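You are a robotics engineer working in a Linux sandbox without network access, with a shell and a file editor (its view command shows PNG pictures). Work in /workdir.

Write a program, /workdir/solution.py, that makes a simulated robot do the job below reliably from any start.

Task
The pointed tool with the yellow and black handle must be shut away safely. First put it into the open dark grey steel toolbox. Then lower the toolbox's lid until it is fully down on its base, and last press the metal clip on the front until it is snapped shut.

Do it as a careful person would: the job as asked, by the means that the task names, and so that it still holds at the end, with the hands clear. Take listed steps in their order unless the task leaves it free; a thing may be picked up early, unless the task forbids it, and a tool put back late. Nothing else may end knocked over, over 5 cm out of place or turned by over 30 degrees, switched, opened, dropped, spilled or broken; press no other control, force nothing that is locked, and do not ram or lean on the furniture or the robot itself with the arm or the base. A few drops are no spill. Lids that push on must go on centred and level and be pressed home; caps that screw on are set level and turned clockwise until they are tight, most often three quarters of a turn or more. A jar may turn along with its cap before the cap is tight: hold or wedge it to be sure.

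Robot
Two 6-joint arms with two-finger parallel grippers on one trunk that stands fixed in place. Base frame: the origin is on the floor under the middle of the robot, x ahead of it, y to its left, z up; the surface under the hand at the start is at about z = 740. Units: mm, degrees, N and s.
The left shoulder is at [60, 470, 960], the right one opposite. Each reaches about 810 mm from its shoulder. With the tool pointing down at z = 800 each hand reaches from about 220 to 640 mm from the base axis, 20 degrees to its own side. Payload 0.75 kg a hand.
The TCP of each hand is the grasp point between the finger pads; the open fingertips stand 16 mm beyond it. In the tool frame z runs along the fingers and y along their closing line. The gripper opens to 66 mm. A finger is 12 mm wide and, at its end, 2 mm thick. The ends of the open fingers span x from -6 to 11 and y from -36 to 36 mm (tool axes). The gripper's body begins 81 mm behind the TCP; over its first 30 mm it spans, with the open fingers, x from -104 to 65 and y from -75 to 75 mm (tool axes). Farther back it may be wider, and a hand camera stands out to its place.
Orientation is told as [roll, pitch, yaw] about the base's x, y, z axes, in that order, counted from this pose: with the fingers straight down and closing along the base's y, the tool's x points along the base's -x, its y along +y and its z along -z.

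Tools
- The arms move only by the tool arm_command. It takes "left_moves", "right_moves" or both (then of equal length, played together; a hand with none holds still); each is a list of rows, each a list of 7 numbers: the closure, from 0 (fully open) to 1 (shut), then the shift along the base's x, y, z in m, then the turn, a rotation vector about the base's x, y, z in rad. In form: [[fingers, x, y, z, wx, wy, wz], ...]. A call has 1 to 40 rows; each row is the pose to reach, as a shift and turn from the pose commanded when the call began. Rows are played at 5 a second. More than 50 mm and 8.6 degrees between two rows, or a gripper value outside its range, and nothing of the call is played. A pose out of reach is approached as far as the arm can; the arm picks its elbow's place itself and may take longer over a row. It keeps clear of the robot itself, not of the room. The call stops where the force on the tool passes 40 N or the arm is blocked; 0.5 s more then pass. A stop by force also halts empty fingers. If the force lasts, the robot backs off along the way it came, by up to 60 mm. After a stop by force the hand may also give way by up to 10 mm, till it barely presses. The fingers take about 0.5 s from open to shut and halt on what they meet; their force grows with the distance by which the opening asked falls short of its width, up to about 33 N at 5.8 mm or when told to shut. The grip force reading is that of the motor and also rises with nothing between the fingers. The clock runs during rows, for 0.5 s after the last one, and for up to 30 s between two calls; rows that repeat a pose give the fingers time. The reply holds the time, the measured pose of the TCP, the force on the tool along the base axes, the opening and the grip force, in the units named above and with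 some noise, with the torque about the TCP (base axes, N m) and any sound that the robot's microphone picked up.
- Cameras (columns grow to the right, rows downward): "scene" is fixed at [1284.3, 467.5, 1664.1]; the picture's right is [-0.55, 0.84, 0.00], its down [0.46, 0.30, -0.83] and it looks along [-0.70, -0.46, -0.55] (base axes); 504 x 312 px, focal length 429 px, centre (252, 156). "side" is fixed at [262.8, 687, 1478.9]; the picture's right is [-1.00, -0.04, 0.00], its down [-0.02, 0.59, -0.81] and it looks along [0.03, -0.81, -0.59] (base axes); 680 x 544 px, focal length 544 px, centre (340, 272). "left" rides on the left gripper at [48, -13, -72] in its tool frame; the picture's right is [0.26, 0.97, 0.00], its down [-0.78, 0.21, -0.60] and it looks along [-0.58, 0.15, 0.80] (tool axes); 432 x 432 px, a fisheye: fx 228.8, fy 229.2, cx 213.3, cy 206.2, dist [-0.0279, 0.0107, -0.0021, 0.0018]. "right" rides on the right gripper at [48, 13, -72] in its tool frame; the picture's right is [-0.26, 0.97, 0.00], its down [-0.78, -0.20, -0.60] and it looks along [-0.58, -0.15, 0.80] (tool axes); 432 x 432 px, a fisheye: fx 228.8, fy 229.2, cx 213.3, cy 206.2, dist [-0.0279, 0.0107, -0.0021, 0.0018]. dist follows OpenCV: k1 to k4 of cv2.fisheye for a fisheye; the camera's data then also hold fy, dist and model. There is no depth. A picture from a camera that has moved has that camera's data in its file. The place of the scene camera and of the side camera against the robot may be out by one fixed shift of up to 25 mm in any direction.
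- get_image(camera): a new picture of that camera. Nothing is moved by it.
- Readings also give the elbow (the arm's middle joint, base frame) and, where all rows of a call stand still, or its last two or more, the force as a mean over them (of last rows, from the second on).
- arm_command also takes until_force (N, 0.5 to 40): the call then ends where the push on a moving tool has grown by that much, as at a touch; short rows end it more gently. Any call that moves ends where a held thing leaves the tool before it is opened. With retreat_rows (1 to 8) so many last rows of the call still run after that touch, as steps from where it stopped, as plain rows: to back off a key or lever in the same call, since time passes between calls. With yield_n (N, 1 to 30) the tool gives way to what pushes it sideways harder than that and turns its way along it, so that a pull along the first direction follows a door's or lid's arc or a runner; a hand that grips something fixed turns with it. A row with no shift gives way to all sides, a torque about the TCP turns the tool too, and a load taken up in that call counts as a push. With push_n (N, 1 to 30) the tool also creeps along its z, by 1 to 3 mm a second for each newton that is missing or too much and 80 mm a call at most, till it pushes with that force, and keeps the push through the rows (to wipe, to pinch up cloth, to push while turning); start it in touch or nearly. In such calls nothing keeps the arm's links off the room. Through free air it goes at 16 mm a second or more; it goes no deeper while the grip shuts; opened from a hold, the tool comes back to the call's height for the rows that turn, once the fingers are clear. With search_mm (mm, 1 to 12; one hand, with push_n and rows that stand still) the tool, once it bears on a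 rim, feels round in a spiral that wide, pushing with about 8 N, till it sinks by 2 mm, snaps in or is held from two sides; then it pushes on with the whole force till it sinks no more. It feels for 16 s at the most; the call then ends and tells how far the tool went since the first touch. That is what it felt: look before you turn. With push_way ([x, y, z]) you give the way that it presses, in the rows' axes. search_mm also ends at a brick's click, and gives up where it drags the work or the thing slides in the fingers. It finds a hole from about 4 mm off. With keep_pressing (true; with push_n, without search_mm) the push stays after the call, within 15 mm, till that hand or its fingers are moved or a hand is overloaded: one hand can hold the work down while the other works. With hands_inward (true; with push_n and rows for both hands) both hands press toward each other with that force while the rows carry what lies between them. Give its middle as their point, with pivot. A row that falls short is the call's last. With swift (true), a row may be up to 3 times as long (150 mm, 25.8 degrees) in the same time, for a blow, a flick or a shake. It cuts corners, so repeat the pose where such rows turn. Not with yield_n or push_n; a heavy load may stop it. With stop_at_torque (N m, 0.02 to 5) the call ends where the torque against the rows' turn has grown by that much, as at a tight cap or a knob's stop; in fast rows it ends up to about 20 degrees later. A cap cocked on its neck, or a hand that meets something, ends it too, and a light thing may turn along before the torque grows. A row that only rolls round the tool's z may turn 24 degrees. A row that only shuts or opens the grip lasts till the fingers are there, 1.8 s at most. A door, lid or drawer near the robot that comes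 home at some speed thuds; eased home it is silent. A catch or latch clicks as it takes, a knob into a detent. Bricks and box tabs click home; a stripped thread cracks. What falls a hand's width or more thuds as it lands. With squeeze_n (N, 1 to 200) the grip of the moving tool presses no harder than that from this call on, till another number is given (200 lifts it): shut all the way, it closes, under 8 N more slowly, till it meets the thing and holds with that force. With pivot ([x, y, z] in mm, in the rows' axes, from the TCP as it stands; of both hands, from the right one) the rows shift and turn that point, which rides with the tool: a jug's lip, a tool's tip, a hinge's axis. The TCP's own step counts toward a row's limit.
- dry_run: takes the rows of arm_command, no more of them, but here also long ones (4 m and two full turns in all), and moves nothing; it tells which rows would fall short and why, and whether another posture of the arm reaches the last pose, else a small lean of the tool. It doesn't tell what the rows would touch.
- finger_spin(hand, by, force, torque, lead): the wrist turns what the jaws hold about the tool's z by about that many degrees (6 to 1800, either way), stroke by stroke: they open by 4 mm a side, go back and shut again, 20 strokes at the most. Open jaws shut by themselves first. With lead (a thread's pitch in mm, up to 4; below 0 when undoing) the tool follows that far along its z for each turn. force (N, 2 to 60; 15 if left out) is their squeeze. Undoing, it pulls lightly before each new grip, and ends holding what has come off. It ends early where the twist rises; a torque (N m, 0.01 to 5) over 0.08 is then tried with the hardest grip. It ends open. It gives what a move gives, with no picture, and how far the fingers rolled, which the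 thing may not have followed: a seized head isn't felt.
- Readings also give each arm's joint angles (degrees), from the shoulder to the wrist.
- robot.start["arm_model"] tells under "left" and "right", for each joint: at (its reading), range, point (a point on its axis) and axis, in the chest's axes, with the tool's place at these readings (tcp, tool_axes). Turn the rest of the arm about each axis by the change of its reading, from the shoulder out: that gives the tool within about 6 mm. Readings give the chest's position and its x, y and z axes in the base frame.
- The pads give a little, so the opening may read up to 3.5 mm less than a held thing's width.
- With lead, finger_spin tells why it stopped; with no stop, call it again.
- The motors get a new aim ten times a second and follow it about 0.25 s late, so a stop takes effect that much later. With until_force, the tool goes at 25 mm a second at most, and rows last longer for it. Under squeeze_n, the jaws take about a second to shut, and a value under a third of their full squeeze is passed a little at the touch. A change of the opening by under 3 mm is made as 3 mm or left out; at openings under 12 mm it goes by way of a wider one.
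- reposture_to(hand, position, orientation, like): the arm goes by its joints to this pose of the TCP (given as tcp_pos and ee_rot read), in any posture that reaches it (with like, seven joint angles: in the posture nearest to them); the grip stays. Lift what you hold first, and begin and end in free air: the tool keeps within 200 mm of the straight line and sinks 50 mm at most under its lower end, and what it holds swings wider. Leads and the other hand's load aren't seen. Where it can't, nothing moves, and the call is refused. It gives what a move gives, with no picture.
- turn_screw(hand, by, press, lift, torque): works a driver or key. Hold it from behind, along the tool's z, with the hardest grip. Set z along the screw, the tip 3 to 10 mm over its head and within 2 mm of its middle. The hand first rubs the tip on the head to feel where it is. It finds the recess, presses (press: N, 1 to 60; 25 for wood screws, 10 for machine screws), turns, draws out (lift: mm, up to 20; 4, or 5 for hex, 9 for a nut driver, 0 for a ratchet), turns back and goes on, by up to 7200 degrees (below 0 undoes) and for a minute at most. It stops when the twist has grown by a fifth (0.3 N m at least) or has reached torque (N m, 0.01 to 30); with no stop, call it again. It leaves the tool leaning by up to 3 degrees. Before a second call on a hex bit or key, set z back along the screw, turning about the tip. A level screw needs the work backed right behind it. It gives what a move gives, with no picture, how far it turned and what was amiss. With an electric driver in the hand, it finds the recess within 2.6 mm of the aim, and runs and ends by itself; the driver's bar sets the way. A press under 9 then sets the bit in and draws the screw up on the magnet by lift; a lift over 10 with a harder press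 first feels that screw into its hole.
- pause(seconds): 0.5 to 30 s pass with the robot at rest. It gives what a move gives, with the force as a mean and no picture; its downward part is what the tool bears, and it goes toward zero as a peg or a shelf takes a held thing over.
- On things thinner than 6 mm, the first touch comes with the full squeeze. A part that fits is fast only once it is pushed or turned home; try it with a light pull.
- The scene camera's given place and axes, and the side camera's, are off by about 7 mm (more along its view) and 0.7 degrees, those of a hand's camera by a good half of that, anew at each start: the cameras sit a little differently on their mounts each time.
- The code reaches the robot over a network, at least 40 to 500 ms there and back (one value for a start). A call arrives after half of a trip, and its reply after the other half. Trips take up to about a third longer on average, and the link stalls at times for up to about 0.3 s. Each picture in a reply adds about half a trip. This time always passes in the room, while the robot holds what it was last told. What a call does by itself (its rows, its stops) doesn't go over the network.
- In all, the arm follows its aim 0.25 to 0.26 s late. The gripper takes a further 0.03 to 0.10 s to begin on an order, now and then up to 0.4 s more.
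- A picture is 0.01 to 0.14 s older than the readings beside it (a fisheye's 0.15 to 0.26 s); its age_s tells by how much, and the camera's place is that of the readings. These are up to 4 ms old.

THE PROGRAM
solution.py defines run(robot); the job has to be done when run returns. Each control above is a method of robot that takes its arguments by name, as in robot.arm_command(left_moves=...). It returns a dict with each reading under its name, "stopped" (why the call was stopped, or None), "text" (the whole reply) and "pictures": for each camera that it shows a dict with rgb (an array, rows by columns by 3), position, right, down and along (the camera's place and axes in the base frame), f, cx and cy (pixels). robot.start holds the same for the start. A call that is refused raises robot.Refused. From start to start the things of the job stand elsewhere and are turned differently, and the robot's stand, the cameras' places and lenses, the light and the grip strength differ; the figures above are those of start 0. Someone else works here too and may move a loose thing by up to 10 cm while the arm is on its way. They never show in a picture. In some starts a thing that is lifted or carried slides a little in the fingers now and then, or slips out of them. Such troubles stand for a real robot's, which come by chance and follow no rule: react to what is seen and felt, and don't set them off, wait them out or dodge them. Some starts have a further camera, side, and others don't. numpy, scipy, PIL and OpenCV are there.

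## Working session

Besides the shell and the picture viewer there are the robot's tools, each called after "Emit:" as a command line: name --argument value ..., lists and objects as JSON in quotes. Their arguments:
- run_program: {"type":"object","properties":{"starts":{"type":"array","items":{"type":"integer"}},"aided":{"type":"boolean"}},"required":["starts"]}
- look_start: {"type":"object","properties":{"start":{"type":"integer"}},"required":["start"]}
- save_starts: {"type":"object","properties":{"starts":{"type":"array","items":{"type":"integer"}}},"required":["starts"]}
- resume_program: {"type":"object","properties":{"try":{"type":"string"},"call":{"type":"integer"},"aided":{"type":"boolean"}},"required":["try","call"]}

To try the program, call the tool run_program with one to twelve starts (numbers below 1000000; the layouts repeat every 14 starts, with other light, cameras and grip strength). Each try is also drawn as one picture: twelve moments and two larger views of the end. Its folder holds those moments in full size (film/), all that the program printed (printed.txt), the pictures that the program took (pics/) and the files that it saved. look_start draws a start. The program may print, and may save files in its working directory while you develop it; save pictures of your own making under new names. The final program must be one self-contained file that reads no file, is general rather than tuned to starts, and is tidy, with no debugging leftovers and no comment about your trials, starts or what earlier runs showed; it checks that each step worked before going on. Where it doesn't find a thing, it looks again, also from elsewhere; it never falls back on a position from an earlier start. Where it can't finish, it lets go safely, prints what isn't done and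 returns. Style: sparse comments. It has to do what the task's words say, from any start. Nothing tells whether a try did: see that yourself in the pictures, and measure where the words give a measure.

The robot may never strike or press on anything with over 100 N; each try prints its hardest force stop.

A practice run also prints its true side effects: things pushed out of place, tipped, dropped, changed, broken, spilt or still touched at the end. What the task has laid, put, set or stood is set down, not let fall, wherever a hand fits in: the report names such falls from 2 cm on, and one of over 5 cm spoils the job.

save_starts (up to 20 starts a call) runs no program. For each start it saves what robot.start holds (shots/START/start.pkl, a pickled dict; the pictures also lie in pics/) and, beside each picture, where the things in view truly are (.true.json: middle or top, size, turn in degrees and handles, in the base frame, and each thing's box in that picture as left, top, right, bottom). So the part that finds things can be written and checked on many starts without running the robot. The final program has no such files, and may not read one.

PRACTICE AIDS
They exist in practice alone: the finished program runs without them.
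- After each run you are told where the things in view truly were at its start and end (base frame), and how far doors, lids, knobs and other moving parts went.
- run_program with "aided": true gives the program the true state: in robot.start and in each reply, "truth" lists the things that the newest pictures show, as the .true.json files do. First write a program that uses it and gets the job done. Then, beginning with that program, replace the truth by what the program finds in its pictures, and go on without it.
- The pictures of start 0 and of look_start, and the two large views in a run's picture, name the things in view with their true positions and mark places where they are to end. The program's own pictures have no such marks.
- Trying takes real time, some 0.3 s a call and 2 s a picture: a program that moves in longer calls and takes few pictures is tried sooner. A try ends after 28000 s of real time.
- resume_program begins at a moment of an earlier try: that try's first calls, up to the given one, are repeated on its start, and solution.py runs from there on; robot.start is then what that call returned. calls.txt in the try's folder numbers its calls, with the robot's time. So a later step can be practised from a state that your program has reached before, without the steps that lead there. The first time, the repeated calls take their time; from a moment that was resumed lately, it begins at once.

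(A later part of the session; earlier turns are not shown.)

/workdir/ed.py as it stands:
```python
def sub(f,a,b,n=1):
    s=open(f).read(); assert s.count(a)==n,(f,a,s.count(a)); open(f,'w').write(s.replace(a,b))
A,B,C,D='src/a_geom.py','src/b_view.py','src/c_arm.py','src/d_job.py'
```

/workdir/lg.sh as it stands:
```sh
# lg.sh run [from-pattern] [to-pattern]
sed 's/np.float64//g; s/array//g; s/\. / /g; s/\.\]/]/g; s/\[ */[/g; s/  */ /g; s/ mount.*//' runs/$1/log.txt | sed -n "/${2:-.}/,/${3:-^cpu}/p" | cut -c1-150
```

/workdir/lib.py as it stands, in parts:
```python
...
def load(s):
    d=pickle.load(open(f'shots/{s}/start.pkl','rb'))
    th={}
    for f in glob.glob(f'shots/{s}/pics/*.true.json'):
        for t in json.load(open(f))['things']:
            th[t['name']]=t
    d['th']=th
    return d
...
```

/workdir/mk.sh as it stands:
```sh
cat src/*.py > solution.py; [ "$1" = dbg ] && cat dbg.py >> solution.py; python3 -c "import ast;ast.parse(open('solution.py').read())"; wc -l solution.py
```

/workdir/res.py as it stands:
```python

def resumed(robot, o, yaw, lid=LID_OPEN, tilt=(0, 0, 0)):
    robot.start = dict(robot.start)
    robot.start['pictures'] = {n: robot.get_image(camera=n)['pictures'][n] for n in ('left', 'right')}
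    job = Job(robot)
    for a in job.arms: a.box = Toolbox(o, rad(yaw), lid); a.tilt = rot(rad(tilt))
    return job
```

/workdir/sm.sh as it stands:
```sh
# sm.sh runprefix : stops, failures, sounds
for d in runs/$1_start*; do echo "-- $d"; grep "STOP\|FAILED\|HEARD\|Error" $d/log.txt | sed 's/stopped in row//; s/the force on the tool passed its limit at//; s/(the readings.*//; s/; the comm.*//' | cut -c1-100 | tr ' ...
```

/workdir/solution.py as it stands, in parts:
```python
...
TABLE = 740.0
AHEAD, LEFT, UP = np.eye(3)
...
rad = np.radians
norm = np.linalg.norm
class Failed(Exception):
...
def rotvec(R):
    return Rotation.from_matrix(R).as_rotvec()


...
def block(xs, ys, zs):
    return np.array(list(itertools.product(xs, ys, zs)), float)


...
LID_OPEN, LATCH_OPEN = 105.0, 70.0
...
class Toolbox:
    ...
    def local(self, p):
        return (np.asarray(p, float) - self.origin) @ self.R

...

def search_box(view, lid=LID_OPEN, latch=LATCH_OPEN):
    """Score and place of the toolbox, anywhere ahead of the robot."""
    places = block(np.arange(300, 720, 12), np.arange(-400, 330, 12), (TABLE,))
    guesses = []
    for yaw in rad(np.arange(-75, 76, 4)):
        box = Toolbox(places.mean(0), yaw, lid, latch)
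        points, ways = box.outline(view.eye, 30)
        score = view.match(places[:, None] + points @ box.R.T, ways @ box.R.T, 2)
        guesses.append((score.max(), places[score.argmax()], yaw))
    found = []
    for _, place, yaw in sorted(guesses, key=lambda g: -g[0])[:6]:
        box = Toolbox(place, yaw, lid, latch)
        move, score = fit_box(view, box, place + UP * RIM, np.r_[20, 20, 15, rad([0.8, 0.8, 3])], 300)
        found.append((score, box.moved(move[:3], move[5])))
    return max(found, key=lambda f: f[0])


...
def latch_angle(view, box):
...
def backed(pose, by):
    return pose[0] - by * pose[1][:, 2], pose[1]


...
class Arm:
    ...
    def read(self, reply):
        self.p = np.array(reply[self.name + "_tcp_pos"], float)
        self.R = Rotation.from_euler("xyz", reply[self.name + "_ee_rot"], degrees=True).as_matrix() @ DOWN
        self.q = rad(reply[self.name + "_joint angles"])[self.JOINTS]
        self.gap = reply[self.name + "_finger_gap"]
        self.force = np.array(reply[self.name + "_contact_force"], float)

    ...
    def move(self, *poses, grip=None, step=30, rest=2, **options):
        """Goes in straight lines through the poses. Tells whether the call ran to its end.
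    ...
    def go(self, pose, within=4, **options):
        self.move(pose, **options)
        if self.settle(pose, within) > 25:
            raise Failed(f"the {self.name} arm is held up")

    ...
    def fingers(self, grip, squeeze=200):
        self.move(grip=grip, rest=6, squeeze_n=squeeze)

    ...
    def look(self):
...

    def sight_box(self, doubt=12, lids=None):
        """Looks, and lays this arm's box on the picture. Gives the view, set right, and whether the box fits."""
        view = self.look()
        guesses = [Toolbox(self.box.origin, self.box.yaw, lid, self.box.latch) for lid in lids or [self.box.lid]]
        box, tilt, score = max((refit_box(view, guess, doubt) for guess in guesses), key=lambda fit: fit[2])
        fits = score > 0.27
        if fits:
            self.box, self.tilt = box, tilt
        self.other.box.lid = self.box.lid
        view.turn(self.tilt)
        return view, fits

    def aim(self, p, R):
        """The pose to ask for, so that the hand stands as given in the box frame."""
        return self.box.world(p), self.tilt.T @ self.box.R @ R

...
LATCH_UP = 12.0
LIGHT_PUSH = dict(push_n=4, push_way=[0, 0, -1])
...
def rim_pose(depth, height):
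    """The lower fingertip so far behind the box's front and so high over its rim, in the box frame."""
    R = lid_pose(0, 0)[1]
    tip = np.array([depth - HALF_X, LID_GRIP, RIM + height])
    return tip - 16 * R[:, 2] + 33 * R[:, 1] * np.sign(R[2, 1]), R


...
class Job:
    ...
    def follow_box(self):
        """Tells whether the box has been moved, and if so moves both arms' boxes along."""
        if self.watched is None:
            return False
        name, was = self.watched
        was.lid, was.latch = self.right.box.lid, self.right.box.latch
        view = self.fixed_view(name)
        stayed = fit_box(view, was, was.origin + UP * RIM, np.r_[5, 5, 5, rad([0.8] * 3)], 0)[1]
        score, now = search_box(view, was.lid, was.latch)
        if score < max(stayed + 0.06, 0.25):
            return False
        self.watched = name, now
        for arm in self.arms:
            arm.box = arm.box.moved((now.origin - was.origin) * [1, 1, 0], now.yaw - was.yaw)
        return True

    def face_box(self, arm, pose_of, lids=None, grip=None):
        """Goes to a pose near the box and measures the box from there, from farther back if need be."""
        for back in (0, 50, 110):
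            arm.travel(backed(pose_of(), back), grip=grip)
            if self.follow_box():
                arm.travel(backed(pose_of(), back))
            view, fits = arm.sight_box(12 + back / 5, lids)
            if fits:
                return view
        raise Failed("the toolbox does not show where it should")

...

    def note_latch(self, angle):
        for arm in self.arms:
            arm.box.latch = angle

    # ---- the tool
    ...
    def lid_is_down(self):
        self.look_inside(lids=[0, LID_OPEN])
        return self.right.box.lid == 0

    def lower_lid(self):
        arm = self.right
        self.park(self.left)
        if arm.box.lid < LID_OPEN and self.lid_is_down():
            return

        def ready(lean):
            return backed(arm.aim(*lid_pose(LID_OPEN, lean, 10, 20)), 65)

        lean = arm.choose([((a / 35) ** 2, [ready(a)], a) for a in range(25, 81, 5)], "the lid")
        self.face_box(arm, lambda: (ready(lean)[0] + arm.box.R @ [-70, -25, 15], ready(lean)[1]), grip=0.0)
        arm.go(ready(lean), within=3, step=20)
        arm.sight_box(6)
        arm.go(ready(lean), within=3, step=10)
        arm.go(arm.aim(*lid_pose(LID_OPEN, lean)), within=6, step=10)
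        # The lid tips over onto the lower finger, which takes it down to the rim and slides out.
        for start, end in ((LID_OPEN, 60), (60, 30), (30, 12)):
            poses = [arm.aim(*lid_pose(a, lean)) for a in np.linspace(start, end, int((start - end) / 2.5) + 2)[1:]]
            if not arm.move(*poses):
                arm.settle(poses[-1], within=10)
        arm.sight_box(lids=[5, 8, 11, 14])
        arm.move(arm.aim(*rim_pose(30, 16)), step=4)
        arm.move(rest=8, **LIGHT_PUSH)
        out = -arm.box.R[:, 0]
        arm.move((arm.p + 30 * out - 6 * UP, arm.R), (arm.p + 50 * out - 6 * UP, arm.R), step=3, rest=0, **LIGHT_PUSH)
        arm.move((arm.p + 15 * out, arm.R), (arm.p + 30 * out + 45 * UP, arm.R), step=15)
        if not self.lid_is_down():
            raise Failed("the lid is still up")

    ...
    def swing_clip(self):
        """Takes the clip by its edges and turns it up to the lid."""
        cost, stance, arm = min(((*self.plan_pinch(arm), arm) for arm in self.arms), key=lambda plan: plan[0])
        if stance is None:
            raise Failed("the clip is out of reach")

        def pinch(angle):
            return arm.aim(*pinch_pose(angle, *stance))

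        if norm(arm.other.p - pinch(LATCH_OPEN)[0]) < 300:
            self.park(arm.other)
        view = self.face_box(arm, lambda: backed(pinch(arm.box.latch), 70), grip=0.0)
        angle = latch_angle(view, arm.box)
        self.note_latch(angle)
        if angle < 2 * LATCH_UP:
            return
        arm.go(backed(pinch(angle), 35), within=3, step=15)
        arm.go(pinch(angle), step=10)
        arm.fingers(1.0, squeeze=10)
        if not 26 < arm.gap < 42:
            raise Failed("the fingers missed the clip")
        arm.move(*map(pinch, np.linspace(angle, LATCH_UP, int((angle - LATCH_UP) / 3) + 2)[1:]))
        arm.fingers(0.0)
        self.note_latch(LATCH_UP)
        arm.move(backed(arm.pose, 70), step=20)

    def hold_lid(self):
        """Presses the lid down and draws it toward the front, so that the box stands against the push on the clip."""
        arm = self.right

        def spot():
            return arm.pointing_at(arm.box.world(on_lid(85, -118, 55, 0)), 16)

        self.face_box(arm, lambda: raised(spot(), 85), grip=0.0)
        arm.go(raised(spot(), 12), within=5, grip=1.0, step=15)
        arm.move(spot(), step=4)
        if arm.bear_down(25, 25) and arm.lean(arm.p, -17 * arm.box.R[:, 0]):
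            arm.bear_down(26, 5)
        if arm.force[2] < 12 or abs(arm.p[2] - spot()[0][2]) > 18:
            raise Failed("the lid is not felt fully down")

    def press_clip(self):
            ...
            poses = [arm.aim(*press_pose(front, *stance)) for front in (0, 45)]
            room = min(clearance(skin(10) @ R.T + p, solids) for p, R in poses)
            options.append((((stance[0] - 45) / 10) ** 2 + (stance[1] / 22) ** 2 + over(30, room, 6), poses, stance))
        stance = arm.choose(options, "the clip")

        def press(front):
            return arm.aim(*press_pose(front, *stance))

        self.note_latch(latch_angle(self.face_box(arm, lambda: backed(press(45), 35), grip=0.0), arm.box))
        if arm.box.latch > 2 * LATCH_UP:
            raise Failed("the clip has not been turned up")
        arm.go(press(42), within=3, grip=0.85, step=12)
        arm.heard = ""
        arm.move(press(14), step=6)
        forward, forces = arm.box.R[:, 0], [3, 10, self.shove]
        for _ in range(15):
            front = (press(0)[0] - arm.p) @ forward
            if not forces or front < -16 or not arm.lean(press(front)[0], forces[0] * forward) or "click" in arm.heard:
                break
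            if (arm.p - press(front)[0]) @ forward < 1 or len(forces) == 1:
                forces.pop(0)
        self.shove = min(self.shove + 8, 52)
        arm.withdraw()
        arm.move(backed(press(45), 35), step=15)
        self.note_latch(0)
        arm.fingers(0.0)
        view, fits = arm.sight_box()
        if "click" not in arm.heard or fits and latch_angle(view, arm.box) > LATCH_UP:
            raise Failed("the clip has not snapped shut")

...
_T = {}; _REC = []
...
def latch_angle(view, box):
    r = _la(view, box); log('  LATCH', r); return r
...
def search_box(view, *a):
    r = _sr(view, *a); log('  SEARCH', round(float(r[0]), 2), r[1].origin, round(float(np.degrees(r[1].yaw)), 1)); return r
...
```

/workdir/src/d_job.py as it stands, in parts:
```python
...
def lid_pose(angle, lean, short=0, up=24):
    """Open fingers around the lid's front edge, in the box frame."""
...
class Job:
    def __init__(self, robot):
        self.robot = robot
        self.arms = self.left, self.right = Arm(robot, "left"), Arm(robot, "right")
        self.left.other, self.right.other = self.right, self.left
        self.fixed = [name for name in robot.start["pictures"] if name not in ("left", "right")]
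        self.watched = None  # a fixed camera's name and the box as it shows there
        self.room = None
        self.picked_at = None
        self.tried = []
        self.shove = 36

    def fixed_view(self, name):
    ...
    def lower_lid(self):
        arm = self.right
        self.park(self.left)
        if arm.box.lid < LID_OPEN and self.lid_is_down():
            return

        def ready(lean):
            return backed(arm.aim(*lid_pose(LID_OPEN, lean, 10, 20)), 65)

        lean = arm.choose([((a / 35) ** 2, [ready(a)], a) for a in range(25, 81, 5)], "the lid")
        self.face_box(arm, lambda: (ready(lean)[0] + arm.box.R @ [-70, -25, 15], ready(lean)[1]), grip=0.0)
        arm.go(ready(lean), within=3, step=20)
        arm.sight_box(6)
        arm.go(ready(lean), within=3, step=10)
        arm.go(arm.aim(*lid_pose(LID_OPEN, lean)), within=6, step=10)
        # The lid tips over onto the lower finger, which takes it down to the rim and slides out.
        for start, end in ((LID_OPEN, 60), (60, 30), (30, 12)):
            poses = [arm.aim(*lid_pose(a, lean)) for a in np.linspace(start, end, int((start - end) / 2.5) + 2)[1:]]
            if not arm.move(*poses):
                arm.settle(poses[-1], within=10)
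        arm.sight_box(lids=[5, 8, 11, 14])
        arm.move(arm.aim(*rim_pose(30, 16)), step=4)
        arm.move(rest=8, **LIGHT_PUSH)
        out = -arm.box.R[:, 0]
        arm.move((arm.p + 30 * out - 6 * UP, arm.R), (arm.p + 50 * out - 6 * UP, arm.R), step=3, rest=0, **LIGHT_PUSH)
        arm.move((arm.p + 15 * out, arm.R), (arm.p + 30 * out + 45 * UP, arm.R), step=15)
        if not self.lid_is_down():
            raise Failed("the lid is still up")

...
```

```bash
cd /workdir && cat > e5.py <<'E'
from ed import *
sub(D,'''        for start, end in ((LID_OPEN, 60), (60, 30), (30, 12)):
''','''        for start, end in ((LID_OPEN, 60), (60, 40), (40, 26)):
''')
sub(D,'''        arm.sight_box(lids=[5, 8, 11, 14])
        arm.move(arm.aim(*rim_pose(30, 16)), step=4)
        arm.move(rest=8, **LIGHT_PUSH)
        out = -arm.box.R[:, 0]
        arm.move((arm.p + 30 * out - 6 * UP, arm.R), (arm.p + 50 * out - 6 * UP, arm.R), step=3, rest=0, **LIGHT_PUSH)
        arm.move((arm.p + 15 * out, arm.R), (arm.p + 30 * out + 45 * UP, arm.R), step=15)
        if not self.lid_is_down():
''','''        arm.go(arm.aim(*rim_pose(38, 48)), within=6, step=5)
        arm.move(rest=36, **LIGHT_PUSH)
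        out = -arm.box.R[:, 0]
        arm.move((arm.p + 35 * out - 9 * UP, arm.R), (arm.p + 60 * out - 9 * UP, arm.R), step=3, rest=0, **LIGHT_PUSH)
        arm.move((arm.p + 18 * out, arm.R), (arm.p + 30 * out + 45 * UP, arm.R), step=15)
        self.note(lid=0)
        if not self.lid_is_down():
''')
sub(D,'''    def note_latch(self, angle):
        for arm in self.arms:
            arm.box.latch = angle
''','''    def note(self, **angles):
        for arm in self.arms:
            vars(arm.box).update(angles)
''')
s=open(D).read()
a=s.index('        view = self.face_box(arm, lambda: backed(pinch(arm.box.latch), 70), grip=0.0)')
b=s.index('    def hold_lid')
s=s[:a]+'''        for _ in range(4):
            angle = latch_angle(self.face_box(arm, lambda: backed(pinch(arm.box.latch), 70), grip=0.0), arm.box)
            self.note(latch=angle)
            if angle < 2 * LATCH_UP:
                return
            arm.go(backed(pinch(angle), 35), within=3, step=15)
            arm.go(pinch(angle), step=10)
            arm.fingers(1.0, squeeze=10)
            if not 26 < arm.gap < 42:
                raise Failed("the fingers missed the clip")
            arm.move(*map(pinch, np.linspace(angle, LATCH_UP, int((angle - LATCH_UP) / 3) + 2)[1:]))
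            arm.fingers(0.0)
            self.note(latch=LATCH_UP)
            arm.move(backed(arm.pose, 70), step=20)
        raise Failed("the clip does not stay up")

'''+s[b:]
open(D,'w').write(s)
sub(D,'self.note_latch(latch_angle(self.face_box','self.note(latch=latch_angle(self.face_box')
sub(D,'self.note_latch(0)','self.note(latch=0)')
sub(D,'''        if arm.box.latch > 2 * LATCH_UP:
            raise''','''        if arm.box.latch > 2.5 * LATCH_UP:
            raise''')
sub(D,'''arm.sight_box(12 + back / 5, lids)''','''arm.sight_box(12 + back / 5, lids, 0.33 - back / 1600)''')
sub(C,'''    def sight_box(self, doubt=12, lids=None):''','''    def sight_box(self, doubt=12, lids=None, least=0.33):''')
sub(C,'''        fits = score > 0.27
''','''        fits = score > least and abs(box.origin[2] - TABLE) < 30 and norm(rotvec(tilt)) < rad(16)
''')
sub(B,'''def search_box(view, lid=LID_OPEN, latch=LATCH_OPEN):
    """Score and place of the toolbox, anywhere ahead of the robot."""
    places = block(np.arange(300, 720, 12), np.arange(-400, 330, 12), (TABLE,))
    guesses = []
    for yaw in rad(np.arange(-75, 76, 4)):
''','''def search_box(view, was=None):
    """Score and place of the toolbox: near where it was, or else anywhere ahead of the robot."""
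    places = block(np.arange(300, 720, 12), np.arange(-400, 330, 12), (TABLE,))
    yaws, lid, latch = rad(np.arange(-75, 76, 4)), LID_OPEN, LATCH_OPEN
    if was is not None:
        places = places[norm(places - was.origin, axis=1) < 140]
        yaws, lid, latch = was.yaw + rad(np.arange(-32, 33, 4)), was.lid, was.latch
    guesses = []
    for yaw in yaws:
''')
sub(D,'search_box(view, was.lid, was.latch)','search_box(view, was)')
sub(D,'max(stayed + 0.06, 0.25)','max(stayed + 0.06, 0.28)')
E
python3 e5.py && grep -n "note_latch\|vars(" src/*.py; sh mk.sh dbg; python3 -c "import ast;ast.parse(open('/workdir/solution.py').read())"
```

```text
src/d_job.py:119:            vars(arm.box).update(angles)
1383 solution.py
```

```bash
cd /workdir && cat > e5.py <<'E'
from ed import *
sub(D,'''        if arm.box.lid < LID_OPEN and self.lid_is_down():
''','''        if self.lid_touched and self.lid_is_down():
''')
sub(D,'''        arm.go(arm.aim(*lid_pose(LID_OPEN, lean)), within=6, step=10)
''','''        self.lid_touched = True
        arm.go(arm.aim(*lid_pose(LID_OPEN, lean)), within=6, step=10)
''')
sub(D,'''        self.shove = 36
''','''        self.lid_touched = False
        self.shove = 36
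''')
E
python3 e5.py; sh mk.sh dbg
```

```text
1385 solution.py
```

Emit:
run_program --starts '[30,31,32,33,34,35]'

```text
start 30: the program ran to its end; ended at 301 s after 125 calls; force stops 1, the hardest at 40 N; side effects: none; picture: runs/017_start30/film.png
truly, at the start (base frame, mm): punch-down tool middle [405.0, 162.0, 752.0], turned 178.0 degrees; steel toolbox middle [451.0, -114.0, 807.0], turned -130.0 degrees; steel toolbox lid middle [573.0, -215.0, 970.0], turned to 105.0 degrees (shut 0.0, open 105.0); toolbox latch middle [291.0, -66.0, 809.0], turned to 70.0 degrees (shut 0.0, open 70.0); wire nut middle [313.0, -225.0, 755.0], turned -123.0 degrees; wire nut middle [334.0, -199.0, 755.0], turned -128.0 degrees; pull grip box middle [390.0, -162.0, 764.0], turned -132.0 degrees; white lead second plug middle [532.0, 473.0, 746.0], turned 0.0 degrees; screwdriver middle [358.0, -111.0, 756.0], turned -131.0 degrees; white lead first plug middle [572.0, 448.0, 746.0], turned 0.0 degrees; green lead second plug middle [602.0, 473.0, 746.0], turned 0.0 degrees; white test lead middle [551.0, 324.0, 743.0]; wall plate middle [475.0, -108.0, 747.0], turned -127.0 degrees; cable stub middle [590.0, 582.0, 746.0], turned -85.0 degrees; green lead first plug middle [642.0, 448.0, 746.0], turned 0.0 degrees
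truly, at the end (base frame, mm): steel toolbox middle [447.0, -112.0, 807.0], turned -131.0 degrees; steel toolbox lid middle [447.0, -112.0, 904.0], turned to -0.0 degrees (shut 0.0, open 105.0); toolbox latch middle [317.0, -86.0, 846.0], turned to 0.0 degrees (shut 0.0, open 70.0); white lead second plug middle [532.0, 473.0, 746.0], turned 0.0 degrees; keystone jack middle [566.0, -470.0, 755.0], turned -98.0 degrees; white test lead middle [551.0, 324.0, 743.0]; keystone jack middle [567.0, -501.0, 755.0], turned -107.0 degrees; white lead first plug middle [572.0, 448.0, 746.0], turned 0.0 degrees; keystone jack middle [571.0, -537.0, 755.0], turned -114.0 degrees; green lead second plug middle [602.0, 473.0, 746.0], turned 0.0 degrees; keystone jack middle [618.0, -472.0, 755.0], turned -108.0 degrees
truly, parts that move: steel toolbox lid turns from 0 (shut) to 105 (open) degrees: 105 at the start, -0 to 105 on the way, -0 at the end; toolbox latch turns from 0 (shut) to 70 (open) degrees: 70 at the start, -0 to 70 on the way, 0 at the end; insert press power switch turns from -24 (shut) to 24 (open) degrees: -24 at the start, -24 to -24 on the way, -24 at the end; insert press handle slides from 0 (shut) to 62 (open) mm: -0 at the start, -0 to -0 on the way, -0 at the end

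start 31: the program ran to its end; ended at 258 s after 125 calls; force stops 0; side effects: none; picture: runs/017_start31/film.png
truly, at the start (base frame, mm): punch-down tool middle [467.0, 195.0, 752.0], turned 4.0 degrees; steel toolbox middle [461.0, -104.0, 807.0], turned -127.0 degrees; steel toolbox lid middle [588.0, -200.0, 970.0], turned to 105.0 degrees (shut 0.0, open 105.0); toolbox latch middle [299.0, -63.0, 809.0], turned to 70.0 degrees (shut 0.0, open 70.0); wire nut middle [328.0, -221.0, 755.0], turned -121.0 degrees; wire nut middle [348.0, -193.0, 755.0], turned -126.0 degrees; pull grip box middle [402.0, -154.0, 764.0], turned -129.0 degrees; screwdriver middle [368.0, -105.0, 756.0], turned -128.0 degrees; outlet box middle [523.0, -23.0, 778.0], turned -127.0 degrees
truly, at the end (base frame, mm): steel toolbox middle [450.0, -103.0, 807.0], turned -129.0 degrees; steel toolbox lid middle [450.0, -103.0, 904.0], turned to -0.0 degrees (shut 0.0, open 105.0); toolbox latch middle [319.0, -82.0, 846.0], turned to 0.0 degrees (shut 0.0, open 70.0); keystone jack middle [566.0, -420.0, 755.0], turned -98.0 degrees; white test lead middle [551.0, 374.0, 743.0]; keystone jack middle [567.0, -451.0, 755.0], turned -107.0 degrees; white lead second plug middle [532.0, 523.0, 746.0], turned 0.0 degrees; keystone jack middle [571.0, -487.0, 755.0], turned -114.0 degrees; white lead first plug middle [572.0, 498.0, 746.0], turned 0.0 degrees; keystone jack middle [618.0, -422.0, 755.0], turned -108.0 degrees; keystone jack middle [616.0, -454.0, 755.0], turned -97.0 degrees; jacks bin middle [615.0, -460.0, 762.0], turned -90.0 degrees
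truly, parts that move: steel toolbox lid turns from 0 (shut) to 105 (open) degrees: 105 at the start, -0 to 105 on the way, -0 at the end; toolbox latch turns from 0 (shut) to 70 (open) degrees: 70 at the start, -0 to 70 on the way, 0 at the end; insert press power switch turns from -24 (shut) to 24 (open) degrees: -24 at the start, -24 to -24 on the way, -24 at the end; insert press handle slides from 0 (shut) to 62 (open) mm: -0 at the start, -0 to -0 on the way, -0 at the end; green lead second plug latch tab turns from 0 (shut) to 7 (open) degrees: -0 at the start, -0 to -0 on the way, -0 at the end

start 32: the program ran to its end; ended at 320 s after 137 calls; force stops 0; side effects: none; picture: runs/017_start32/film.png
truly, at the start (base frame, mm): punch-down tool middle [408.0, 221.0, 752.0], turned 153.0 degrees; steel toolbox middle [457.0, -105.0, 807.0], turned -97.0 degrees; steel toolbox lid middle [615.0, -124.0, 970.0], turned to 105.0 degrees (shut 0.0, open 105.0); toolbox latch middle [296.0, -152.0, 809.0], turned to 70.0 degrees (shut 0.0, open 70.0); screwdriver middle [377.0, -153.0, 756.0], turned -98.0 degrees; pull grip box middle [432.0, -178.0, 764.0], turned -99.0 degrees; wire nut middle [405.0, -240.0, 755.0], turned -96.0 degrees; wire nut middle [402.0, -274.0, 755.0], turned -90.0 degrees; outlet box middle [469.0, -3.0, 778.0], turned -97.0 degrees; cable tie roll middle [465.0, 70.0, 753.0], turned -98.0 degrees; wall plate middle [474.0, -87.0, 747.0], turned -94.0 degrees
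truly, at the end (base frame, mm): steel toolbox middle [457.0, -105.0, 807.0], turned -97.0 degrees; steel toolbox lid middle [457.0, -105.0, 904.0], turned to -0.0 degrees (shut 0.0, open 105.0); toolbox latch middle [334.0, -156.0, 846.0], turned to 0.0 degrees (shut 0.0, open 70.0); keystone jack middle [566.0, -420.0, 755.0], turned -98.0 degrees; keystone jack middle [567.0, -451.0, 755.0], turned -107.0 degrees; white test lead middle [551.0, 374.0, 743.0]; white lead second plug middle [532.0, 523.0, 746.0], turned 0.0 degrees; keystone jack middle [571.0, -487.0, 755.0], turned -114.0 degrees; keystone jack middle [618.0, -422.0, 755.0], turned -108.0 degrees; keystone jack middle [616.0, -454.0, 755.0], turned -97.0 degrees; jacks bin middle [615.0, -460.0, 762.0], turned -90.0 degrees
truly, parts that move: steel toolbox lid turns from 0 (shut) to 105 (open) degrees: 105 at the start, -0 to 105 on the way, -0 at the end; toolbox latch turns from 0 (shut) to 70 (open) degrees: 70 at the start, -0 to 70 on the way, 0 at the end; white lead first plug latch tab turns from 0 (shut) to 7 (open) degrees: -0 at the start, -0 to -0 on the way, -0 at the end; green lead second plug latch tab turns from 0 (shut) to 7 (open) degrees: -0 at the start, -0 to -0 on the way, -0 at the end; white lead second plug latch tab turns from 0 (shut) to 7 (open) degrees: -0 at the start, -0 to -0 on the way, -0 at the end; insert press handle slides from 0 (shut) to 62 (open) mm: -0 at the start, -0 to -0 on the way, -0 at the end; cell tester test button slides from 0 (shut) to 3 (open) mm: -0 at the start, -0 to -0 on the way, -0 at the end

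start 33: the program ran to its end; ended at 289 s after 134 calls; force stops 0; side effects: none; picture: runs/017_start33/film.png
truly, at the start (base frame, mm): punch-down tool middle [460.0, 194.0, 752.0], turned -7.0 degrees; steel toolbox middle [483.0, -90.0, 807.0], turned -125.0 degrees; steel toolbox lid middle [613.0, -181.0, 970.0], turned to 105.0 degrees (shut 0.0, open 105.0); toolbox latch middle [319.0, -55.0, 809.0], turned to 70.0 degrees (shut 0.0, open 70.0); wire nut middle [373.0, -184.0, 755.0], turned -124.0 degrees; wire nut middle [354.0, -212.0, 755.0], turned -119.0 degrees; pull grip box middle [426.0, -142.0, 764.0], turned -127.0 degrees; screwdriver middle [390.0, -94.0, 756.0], turned -126.0 degrees
truly, at the end (base frame, mm): steel toolbox middle [471.0, -87.0, 807.0], turned -128.0 degrees; steel toolbox lid middle [471.0, -87.0, 904.0], turned to -0.0 degrees (shut 0.0, open 105.0); toolbox latch middle [340.0, -68.0, 846.0], turned to 0.0 degrees (shut 0.0, open 70.0); keystone jack middle [566.0, -420.0, 755.0], turned -98.0 degrees; keystone jack middle [567.0, -451.0, 755.0], turned -107.0 degrees; white test lead middle [551.0, 374.0, 743.0]; keystone jack middle [571.0, -487.0, 755.0], turned -114.0 degrees; white lead first plug middle [572.0, 498.0, 746.0], turned 0.0 degrees; keystone jack middle [618.0, -422.0, 755.0], turned -108.0 degrees; keystone jack middle [616.0, -455.0, 755.0], turned -97.0 degrees; jacks bin middle [615.0, -460.0, 762.0], turned -90.0 degrees; keystone jack middle [620.0, -491.0, 755.0], turned -65.0 degrees
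truly, parts that move: steel toolbox lid turns from 0 (shut) to 105 (open) degrees: 105 at the start, -0 to 105 on the way, -0 at the end; toolbox latch turns from 0 (shut) to 70 (open) degrees: 70 at the start, -0 to 70 on the way, 0 at the end; insert press power switch turns from -24 (shut) to 24 (open) degrees: -24 at the start, -24 to -24 on the way, -24 at the end; insert press handle slides from 0 (shut) to 62 (open) mm: -0 at the start, -0 to -0 on the way, -0 at the end; cell tester test button slides from 0 (shut) to 3 (open) mm: -0 at the start, -0 to -0 on the way, -0 at the end

start 34: the program ran to its end; ended at 306 s after 149 calls; force stops 0; side effects: none; picture: runs/017_start34/film.png
truly, at the start (base frame, mm): punch-down tool middle [379.0, 269.0, 752.0], turned 167.0 degrees; steel toolbox middle [483.0, -40.0, 807.0], turned -125.0 degrees; steel toolbox lid middle [613.0, -131.0, 970.0], turned to 105.0 degrees (shut 0.0, open 105.0); toolbox latch middle [319.0, -5.0, 809.0], turned to 70.0 degrees (shut 0.0, open 70.0); wire nut middle [354.0, -162.0, 755.0], turned -119.0 degrees; wire nut middle [373.0, -134.0, 755.0], turned -124.0 degrees; pull grip box middle [426.0, -92.0, 764.0], turned -127.0 degrees; screwdriver middle [390.0, -44.0, 756.0], turned -126.0 degrees
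truly, at the end (base frame, mm): steel toolbox middle [477.0, -37.0, 807.0], turned -126.0 degrees; steel toolbox lid middle [477.0, -37.0, 904.0], turned to -0.0 degrees (shut 0.0, open 105.0); toolbox latch middle [345.0, -21.0, 846.0], turned to 0.0 degrees (shut 0.0, open 70.0); white test lead middle [551.0, 424.0, 743.0]; keystone jack middle [566.0, -370.0, 755.0], turned -98.0 degrees; keystone jack middle [567.0, -401.0, 755.0], turned -107.0 degrees; keystone jack middle [571.0, -437.0, 755.0], turned -114.0 degrees; white lead first plug middle [572.0, 548.0, 746.0], turned 0.0 degrees; keystone jack middle [616.0, -405.0, 755.0], turned -97.0 degrees; jacks bin middle [615.0, -410.0, 762.0], turned -90.0 degrees; keystone jack middle [618.0, -372.0, 755.0], turned -108.0 degrees; keystone jack middle [620.0, -441.0, 755.0], turned -65.0 degrees; green test lead middle [621.0, 424.0, 743.0]
truly, parts that move: steel toolbox lid turns from 0 (shut) to 105 (open) degrees: 105 at the start, -0 to 105 on the way, -0 at the end; toolbox latch turns from 0 (shut) to 70 (open) degrees: 70 at the start, -0 to 70 on the way, 0 at the end; insert press power switch turns from -24 (shut) to 24 (open) degrees: -24 at the start, -24 to -24 on the way, -24 at the end; insert press handle slides from 0 (shut) to 62 (open) mm: -0 at the start, -0 to -0 on the way, -0 at the end; cell tester test button slides from 0 (shut) to 3 (open) mm: -0 at the start, -0 to -0 on the way, -0 at the end

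start 35: the program ran to its end; ended at 281 s after 120 calls; force stops 0; side effects: none; picture: runs/017_start35/film.png
truly, at the start (base frame, mm): punch-down tool middle [435.0, 249.0, 752.0], turned 117.0 degrees; steel toolbox middle [533.0, -90.0, 807.0], turned -125.0 degrees; steel toolbox lid middle [663.0, -181.0, 970.0], turned to 105.0 degrees (shut 0.0, open 105.0); toolbox latch middle [369.0, -55.0, 809.0], turned to 70.0 degrees (shut 0.0, open 70.0); wire nut middle [404.0, -212.0, 755.0], turned -119.0 degrees; wire nut middle [423.0, -184.0, 755.0], turned -124.0 degrees; pull grip box middle [476.0, -142.0, 764.0], turned -127.0 degrees; screwdriver middle [440.0, -94.0, 756.0], turned -126.0 degrees
truly, at the end (base frame, mm): steel toolbox middle [530.0, -91.0, 807.0], turned -126.0 degrees; steel toolbox lid middle [530.0, -91.0, 904.0], turned to -0.0 degrees (shut 0.0, open 105.0); toolbox latch middle [398.0, -76.0, 846.0], turned to 0.0 degrees (shut 0.0, open 70.0); white test lead middle [601.0, 374.0, 743.0]; keystone jack middle [617.0, -451.0, 755.0], turned -107.0 degrees
truly, parts that move: steel toolbox lid turns from 0 (shut) to 105 (open) degrees: 105 at the start, -0 to 105 on the way, -0 at the end; toolbox latch turns from 0 (shut) to 70 (open) degrees: 70 at the start, -0 to 70 on the way, 0 at the end; white lead first plug latch tab turns from 0 (shut) to 7 (open) degrees: -0 at the start, -0 to -0 on the way, -0 at the end; insert press power switch turns from -24 (shut) to 24 (open) degrees: -24 at the start, -24 to -24 on the way, -24 at the end; insert press handle slides from 0 (shut) to 62 (open) mm: -0 at the start, -0 to -0 on the way, -0 at the end; cell tester test button slides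 from 0 (shut) to 3 (open) mm: -0 at the start, -0 to -0 on the way, -0 at the end
```

```bash
cd /workdir && sh sm.sh 017; cat runs/017_start3*/printed.txt; for s in 30 31 32 33 34 35; do echo "--- $s"; sed 's/np.float64//g; s/array//g; s/\. / /g; s/\.\]/]/g; s/\[ */[/g; s/  */ /g; s/ mount.*//; s/ oF.*//' runs/017_start$s/log.txt | sed -n '/== stow_tool/,/== lower_lid/p' | tail -n 11 | cut -c1-150; done
```

```text
-- runs/017_start30
 STOP 117 2 (left hand): 40 N ; HEARD 117 heard: click;
-- runs/017_start31
 HEARD 77 heard: thud; HEARD 115 heard: click;
-- runs/017_start32
!!!! FAILED ('the tool has gone from under the hand',); HEARD 127 heard: click;
-- runs/017_start33
 HEARD 83 heard: thud; HEARD 124 heard: click;
-- runs/017_start34
 STOP 18 6 (left hand): the held thing left the tool;!!!! FAILED ('the tool slipped out of the fingers',); STOP 109 22 (left hand): the held thing left the tool; HEARD 139 heard: click;
-- runs/017_start35
 STOP 82 22 (left hand): the held thing left the tool; HEARD 110 heard: click;
--- 30
 65 r t160 p[352 -286 1051] err[-1 3 2] gap66 F[1 1 4]
 66 r t162 p[307 -253 1010] err[-1 -1 -3] gap66 F[1 1 2]
 67 r t165 p[286 -235 977] err[1 -1 -1] gap66 F[4 -1 -1]
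 68 r t168 p[267 -222 955] err[3 -3 -2] gap66 F[10 -11 -0]
 69 r t176 p[265 -219 924] err[0 0 0] gap64 F[-2 -7 11]
 70 r t181 p[227 -187 914] err[10 1 -1] gap65 F[18 -12 8]
 71 r t183 p[198 -164 943] err[-7 -1 -15] gap66 F[3 -2 -8]
 72 r t188 p[382 -210 1029] err[-3 5 -0] gap66 F[3 21 6]
 SEARCH 0.42 [436.6 -121.1 738.2] -40.6
 BOX 74 right [452 -118 741] yaw -39.9 tilt [-1.1 -2.5 -0.4] [(0, 0.4), (105, 0.26)]
== lower_lid None
--- 31
 72 r t149 p[270 -219 936] err[-4 -10 -14] gap66 F[8 -9 -0]
 73 r t150 p[274 -215 942] err[-4 -5 -8] gap66 F[1 -12 -8]
 74 r t151 p[280 -212 946] err[-1 1 -4] gap66 F[-2 -6 -11]
 75 r t159 p[282 -210 935] err[0 0 0] gap65 F[0 -11 8]
 76 r t164 p[242 -179 924] err[10 2 -1] gap66 F[15 -11 7]
 HEARD 77 heard: thud
 77 r t166 p[213 -157 956] err[-6 0 -14] gap66 F[2 -1 -8]
 78 r t171 p[395 -202 1021] err[-1 4 -1] gap66 F[4 19 5]
 SEARCH 0.18 [447.8 -121.3 745.2] -39.2
 BOX 80 right [454 -115 739] yaw -36.9 tilt [2.6 0.9 0.1] [(0, 0.42), (105, 0.25)]
== lower_lid None
--- 32
 79 r t184 p[353 -290 955] err[0 1 -1] gap66 F[3 4 3]
 80 r t192 p[352 -289 926] err[0 0 0] gap64 F[-8 1 10]
 81 r t197 p[294 -283 901] err[2 -1 -16] gap66 F[3 4 5]
 82 r t199 p[264 -281 941] err[-0 -1 -5] gap66 F[2 8 -10]
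 83 r t205 p[405 -251 1017] err[0 2 -6] gap66 F[13 10 5]
 SEARCH 0.42 [453.1 -100 737.5] -7.0
 BOX 85 right [451 -105 738] yaw -6.4 tilt [1.9 1.4 -3.2] [(0, 0.33), (105, 0.22)]
 86 r t212 p[398 -257 1067] err[1 1 -6] gap66 F[-0 1 -9]
 SEARCH 0.42 [453.2 -99.9 737.7] -7.0
 BOX 88 right [462 -118 757] yaw -6.4 tilt [3.1 -4.8 -3.9] [(0, 0.38), (105, 0.27)]
== lower_lid None
--- 33
 78 r t164 p[354 -244 1034] err[-4 -1 5] gap66 F[1 1 2]
 79 r t166 p[332 -228 993] err[-1 -1 -1] gap66 F[0 -1 2]
 80 r t168 p[314 -218 971] err[4 -3 -2] gap66 F[4 -6 -2]
 81 r t176 p[313 -215 911] err[0 0 0] gap65 F[-3 -1 9]
 82 r t182 p[271 -188 904] err[9 -2 2] gap66 F[12 -10 6]
 HEARD 83 heard: thud
 83 r t184 p[242 -168 935] err[-5 -0 -14] gap66 F[2 -1 -7]
 84 r t188 p[387 -226 1042] err[-2 5 2] gap66 F[5 17 5]
 SEARCH 0.24 [484.4 -88.6 759.6] -37.8
 BOX 86 right [468 -93 742] yaw -34.6 tilt [-8.5 -5.9 6 ] [(0, 0.45), (105, 0.33)]
== lower_lid None
--- 34
 90 r t178 p[398 -215 1046] err[0 3 2] gap66 F[0 -1 3]
 91 r t181 p[351 -185 1008] err[-1 -1 -1] gap66 F[1 1 2]
 92 r t184 p[328 -170 972] err[2 -1 -2] gap66 F[3 -6 -0]
 93 r t186 p[308 -156 949] err[3 -2 -4] gap66 F[9 -13 -1]
 94 r t194 p[305 -154 929] err[0 0 0] gap65 F[2 -12 10]
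 95 r t199 p[265 -124 918] err[10 1 -2] gap66 F[16 -15 8]
 96 r t201 p[234 -103 945] err[-7 -1 -18] gap66 F[3 -2 -8]
 97 r t206 p[386 -169 1024] err[-3 6 4] gap66 F[4 20 6]
 SEARCH 0.27 [471.9 -47.6 758.3] -37.2
 BOX 99 right [484 -39 740] yaw -35.4 tilt [0.5 -0.3 -1.5] [(0, 0.41), (105, 0.29)]
== lower_lid None
--- 35
 63 r t146 p[446 -269 1050] err[0 2 5] gap66 F[2 2 5]
 64 r t149 p[398 -239 1007] err[-2 -1 -3] gap66 F[0 4 3]
 65 r t152 p[376 -224 975] err[1 -1 -1] gap66 F[1 2 2]
 66 r t154 p[354 -210 952] err[1 -2 -2] gap66 F[3 -6 0]
 67 r t162 p[353 -208 924] err[0 0 0] gap65 F[-1 -8 10]
 68 r t167 p[311 -182 913] err[11 -2 -2] gap66 F[14 -14 7]
 69 r t170 p[282 -160 944] err[-6 1 -14] gap66 F[3 -3 -8]
 70 r t174 p[427 -220 1022] err[-2 4 0] gap66 F[6 19 5]
 SEARCH 0.44 [518.1 -102.7 743.6] -36.1
 BOX 72 right [529 -89 753] yaw -34.7 tilt [-2.1 -2.8 2.2] [(0, 0.42), (105, 0.25)]
== lower_lid None
```

```bash
cd /workdir && cat x.py | head -30; grep -n "BOX" runs/017_start33/log.txt | sed -n 7,10p | cut -c1-140; sed -n 78,85p runs/017_start33/calls.txt | cut -c1-200; grep -n "BOX" runs/017_start31/log.txt | sed -n 7,10p | cut -c1-140; python3 - <<'E'
import json,glob
f=glob.glob('/workdir/shots/0/pics/*scene.true.json')[0]
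d=json.load(open(f)); 
for t in (d if isinstance(d,list) else d['things']):
    if 'toolbox' in t['name']: print(t)
E
```

```text
def _run(robot):
    job = resumed(robot, [466,-107,750], -6.6, 0, [2.1,-5.6,-5.1]); job.fixed = []
    job.left.box = Toolbox([449,-106,741], rad(-6.6), 0); job.left.tilt = rot(rad([0.4,1.2,-1.9])); job.note_latch(12)
    job.attempt(job.snap_clip, 4); job.withdraw()
82:  BOX 69 right [489. -92. 748.] yaw -34.6 tilt [-6.6 -1.2  3.1] [(105, 0.5)] mount [ 5.1 -2.  -4.1] 1.01
85:  BOX 72 right [487. -97. 755.] yaw -34.6 tilt [-6.2  0.5  3.1] [(105, 0.46)] mount [ 5.1 -2.  -4.1] 1.01
100:  BOX 86 right [468. -93. 742.] yaw -34.6 tilt [-8.5 -5.9  6. ] [(0, 0.45), (105, 0.33)] mount [ 5.1 -2.  -4.1] 1.01
105:  BOX 90 left [474. -80. 737.] yaw -37.6 tilt [-1.7  2.5  2.1] [(0, 0.54)] mount [ 6.8 -0.5 -4.6] 1.09
78 163.8 s arm_command
79 166.1 s arm_command
80 168.5 s arm_command
81 176.4 s arm_command
82 181.5 s arm_command
83 183.7 s arm_command
84 188.4 s arm_command
85 188.5 s get_image
73:  BOX 60 right [ 461. -102.  724.] yaw -36.9 tilt [ 5.9 -2.  -0.7] [(105, 0.46)] mount [0.6 1.8 1.2] 1.01
76:  BOX 63 right [ 458. -103.  732.] yaw -36.9 tilt [ 6.5 -1.1 -1. ] [(105, 0.44)] mount [0.6 1.8 1.2] 1.01
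94:  BOX 80 right [ 454. -115.  739.] yaw -36.9 tilt [2.6 0.9 0.1] [(0, 0.42), (105, 0.25)] mount [0.6 1.8 1.2] 1.01
99:  BOX 84 right [457. -91. 741.] yaw -36.9 tilt [ 3.8  5.2 -0.5] [(0, 0.53)] mount [0.6 1.8 1.2] 1.01
{'name': 'steel toolbox', 'centre': [483.0, -140.0, 807.0], 'size': [460.0, 210.0, 135.0], 'yaw': -125.0, 'tilt': 0, 'foot_top_z': [740.0, 875.0], 'box': [173, 148, 292, 291]}
{'name': 'steel toolbox lid', 'centre': [613.0, -231.0, 970.0], 'handles': [[659.0, -263.0, 955.0]], 'moves': 'turns', 'axis': [0.57, 0.82, 0.0], 'pivot': [569.0, -200.0, 876.0], 'now': 105.0, 'shut_open': [0.0, 105.0], 'box': [135, 107, 213, 258]}
{'name': 'toolbox latch', 'centre': [319.0, -105.0, 809.0], 'handles': [[284.0, -81.0, 817.0]], 'moves': 'turns', 'axis': [-0.57, -0.82, 0.0], 'pivot': [357.0, -131.0, 800.0], 'now': 70.0, 'shut_open': [0.0, 70.0], 'box': [260, 176, 280, 192]}
```

```bash
cd /workdir && cat > x.py <<'E'
def _run(robot):
    job = resumed(robot, [487,-97,755], -34.6, 105, [-6.2,0.5,3.1]); arm = job.right
    def tr():
        robot.get_image(camera='scene')
        b, l = _T['steel toolbox'], _T['steel toolbox lid']
        print(arm.p.round(1), (arm.force @ arm.box.R).round(), arm.gap, b['centre'], b['yaw'], l['now'], arm.heard); arm.heard = ''
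    arm.look(); cv2.imwrite('a0.png', arm.look().rgb[:, :, ::-1]); tr()
    out = -arm.box.R[:, 0]
    for i in range(8):
        arm.move((arm.p + 12 * out - 2 * UP, arm.R), step=3, rest=0, **LIGHT_PUSH); tr()
        if i in (2, 4): cv2.imwrite(f'a{i}.png', arm.look().rgb[:, :, ::-1])
E
sh mk.sh dbg; cat res.py x.py >> solution.py
```

```text
1385 solution.py
```

Emit:
resume_program --try "017_start33" --call 81 --aided true

```text
start 33: the program ran to its end; ended at 193 s after 23 calls; force stops 0; side effects: none; picture: runs/018_start33/film.png
truly, at the start (base frame, mm): punch-down tool middle [460.0, 194.0, 752.0], turned -7.0 degrees; steel toolbox middle [483.0, -90.0, 807.0], turned -125.0 degrees; steel toolbox lid middle [613.0, -181.0, 970.0], turned to 105.0 degrees (shut 0.0, open 105.0); toolbox latch middle [319.0, -55.0, 809.0], turned to 70.0 degrees (shut 0.0, open 70.0); wire nut middle [373.0, -184.0, 755.0], turned -124.0 degrees; wire nut middle [354.0, -212.0, 755.0], turned -119.0 degrees; pull grip box middle [426.0, -142.0, 764.0], turned -127.0 degrees; screwdriver middle [390.0, -94.0, 756.0], turned -126.0 degrees
truly, at the end (base frame, mm): punch-down tool middle [449.0, -174.0, 756.0], turned 55.0 degrees; steel toolbox middle [472.0, -87.0, 807.0], turned -128.0 degrees; steel toolbox lid middle [471.0, -87.0, 904.0], turned to -0.0 degrees (shut 0.0, open 105.0); toolbox latch middle [310.0, -45.0, 809.0], turned to 70.0 degrees (shut 0.0, open 70.0); pull grip box middle [413.0, -137.0, 764.0], turned -130.0 degrees; wall plate middle [496.0, -80.0, 747.0], turned -125.0 degrees; outlet box middle [534.0, -6.0, 778.0], turned -128.0 degrees; white test lead middle [551.0, 374.0, 743.0]; cable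 tie roll middle [568.0, 58.0, 753.0], turned -129.0 degrees; white lead second plug middle [532.0, 523.0, 746.0], turned 0.0 degrees; white lead first plug middle [572.0, 498.0, 746.0], turned 0.0 degrees
truly, parts that move: steel toolbox lid turns from 0 (shut) to 105 (open) degrees: 105 at the start, -0 to 105 on the way, -0 at the end; toolbox latch turns from 0 (shut) to 70 (open) degrees: 70 at the start, 70 to 70 on the way, 70 at the end; insert press power switch turns from -24 (shut) to 24 (open) degrees: -24 at the start, -24 to -24 on the way, -24 at the end; insert press handle slides from 0 (shut) to 62 (open) mm: -0 at the start, -0 to -0 on the way, -0 at the end; cell tester test button slides from 0 (shut) to 3 (open) mm: -0 at the start, -0 to -0 on the way, -0 at the end
[ 313.4 -215.   911.5] [-3. -0.  9.] 64.7 [483.0, -90.0, 807.0] -125.0 4.0 
[ 309.8 -213.6  911. ] [11. -8.  9.] 65.1 [483.0, -90.0, 807.0] -125.0 3.7 
[ 301.9 -208.6  908.5] [15. -8.  9.] 65.1 [483.0, -90.0, 807.0] -125.0 2.7 
[ 293.9 -202.8  908.3] [ 17. -10.  10.] 64.7 [477.0, -89.0, 807.0] -126.0 2.7 
[ 286.7 -196.9  908.6] [20. -8. 10.] 64.7 [472.0, -87.0, 807.0] -128.0 2.8 
[ 272.  -188.5  903.9] [15. -9.  8.] 65.1 [472.0, -87.0, 807.0] -128.0 1.0 
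[ 256.7 -177.5  895.3] [ 8. -9.  5.] 65.9 [472.0, -87.0, 807.0] -128.0 -0.0 heard: thud
[ 252.2 -174.7  890.4] [  7. -10.   4.] 65.9 [472.0, -87.0, 807.0] -128.0 -0.0 
[ 252.  -174.5  890.1] [  7. -10.   5.] 65.9 [472.0, -87.0, 807.0] -128.0 -0.0
```

```bash
cd /workdir/runs/018_start33 && python3 -c "
import cv2,numpy as np
ims=[cv2.imread(f'a{i}.png')[60:380,200:432] for i in (0,2,4)]
im=np.hstack([(255*(cv2.resize(i,None,fx=2.3,fy=2.3,interpolation=cv2.INTER_CUBIC)/255.).clip(0,1)**.55).astype(np.uint8) for i in ims]);cv2.imwrite('/workdir/v/hook.png',im)"
```

```text
(no output)
```

View /workdir/v/hook.png

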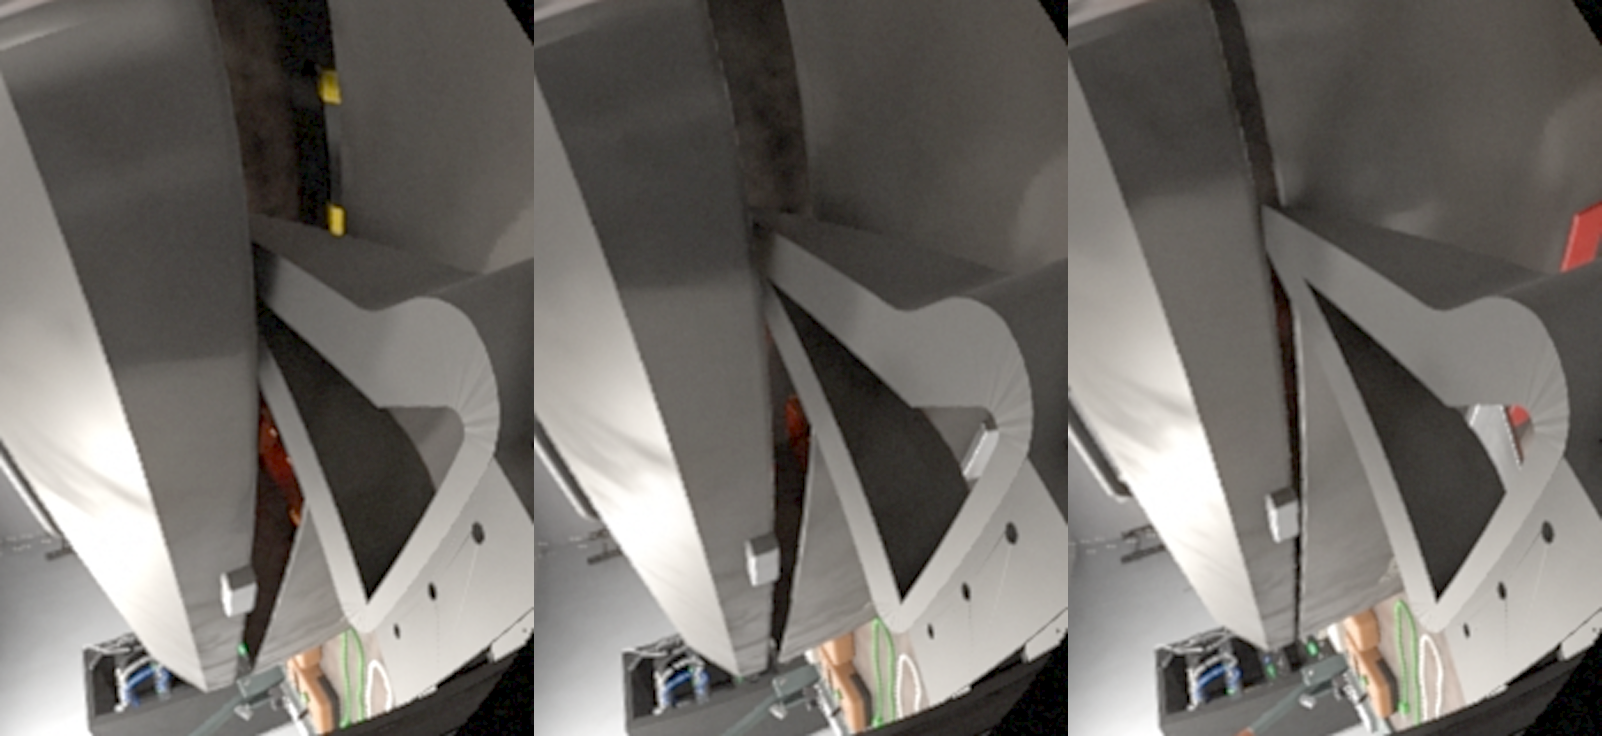

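```bash
cd /workdir && cat > x.py <<'E'
def _run(robot):
    job = resumed(robot, [487,-97,755], -34.6, 105, [-6.2,0.5,3.1]); arm = job.right
    def tr():
        robot.get_image(camera='scene')
        b, l = _T['steel toolbox'], _T['steel toolbox lid']
        print(arm.p.round(1), (arm.force @ arm.box.R).round(), arm.gap, b['centre'], b['yaw'], l['now'], arm.heard); arm.heard = ''
    arm.look(); tr()
    arm.sight_box(10, lids=[10, 13, 16, 19, 22]); print(arm.box.origin, arm.box.lid, np.degrees(rotvec(arm.tilt)))
    print(arm.box.local(arm.p))
    arm.go(arm.aim(*rim_pose(22, 22)), within=3, step=4); tr()
    arm.move(rest=20, **LIGHT_PUSH); tr()
    out = -arm.box.R[:, 0]
    arm.move((arm.p + 20 * out - 6 * UP, arm.R), (arm.p + 45 * out - 6 * UP, arm.R), step=2.5, rest=0, **LIGHT_PUSH); tr()
    arm.move((arm.p + 18 * out, arm.R), (arm.p + 30 * out + 45 * UP, arm.R), step=15); tr()
E
sh mk.sh dbg; cat res.py x.py >> solution.py
```

```text
1385 solution.py
```

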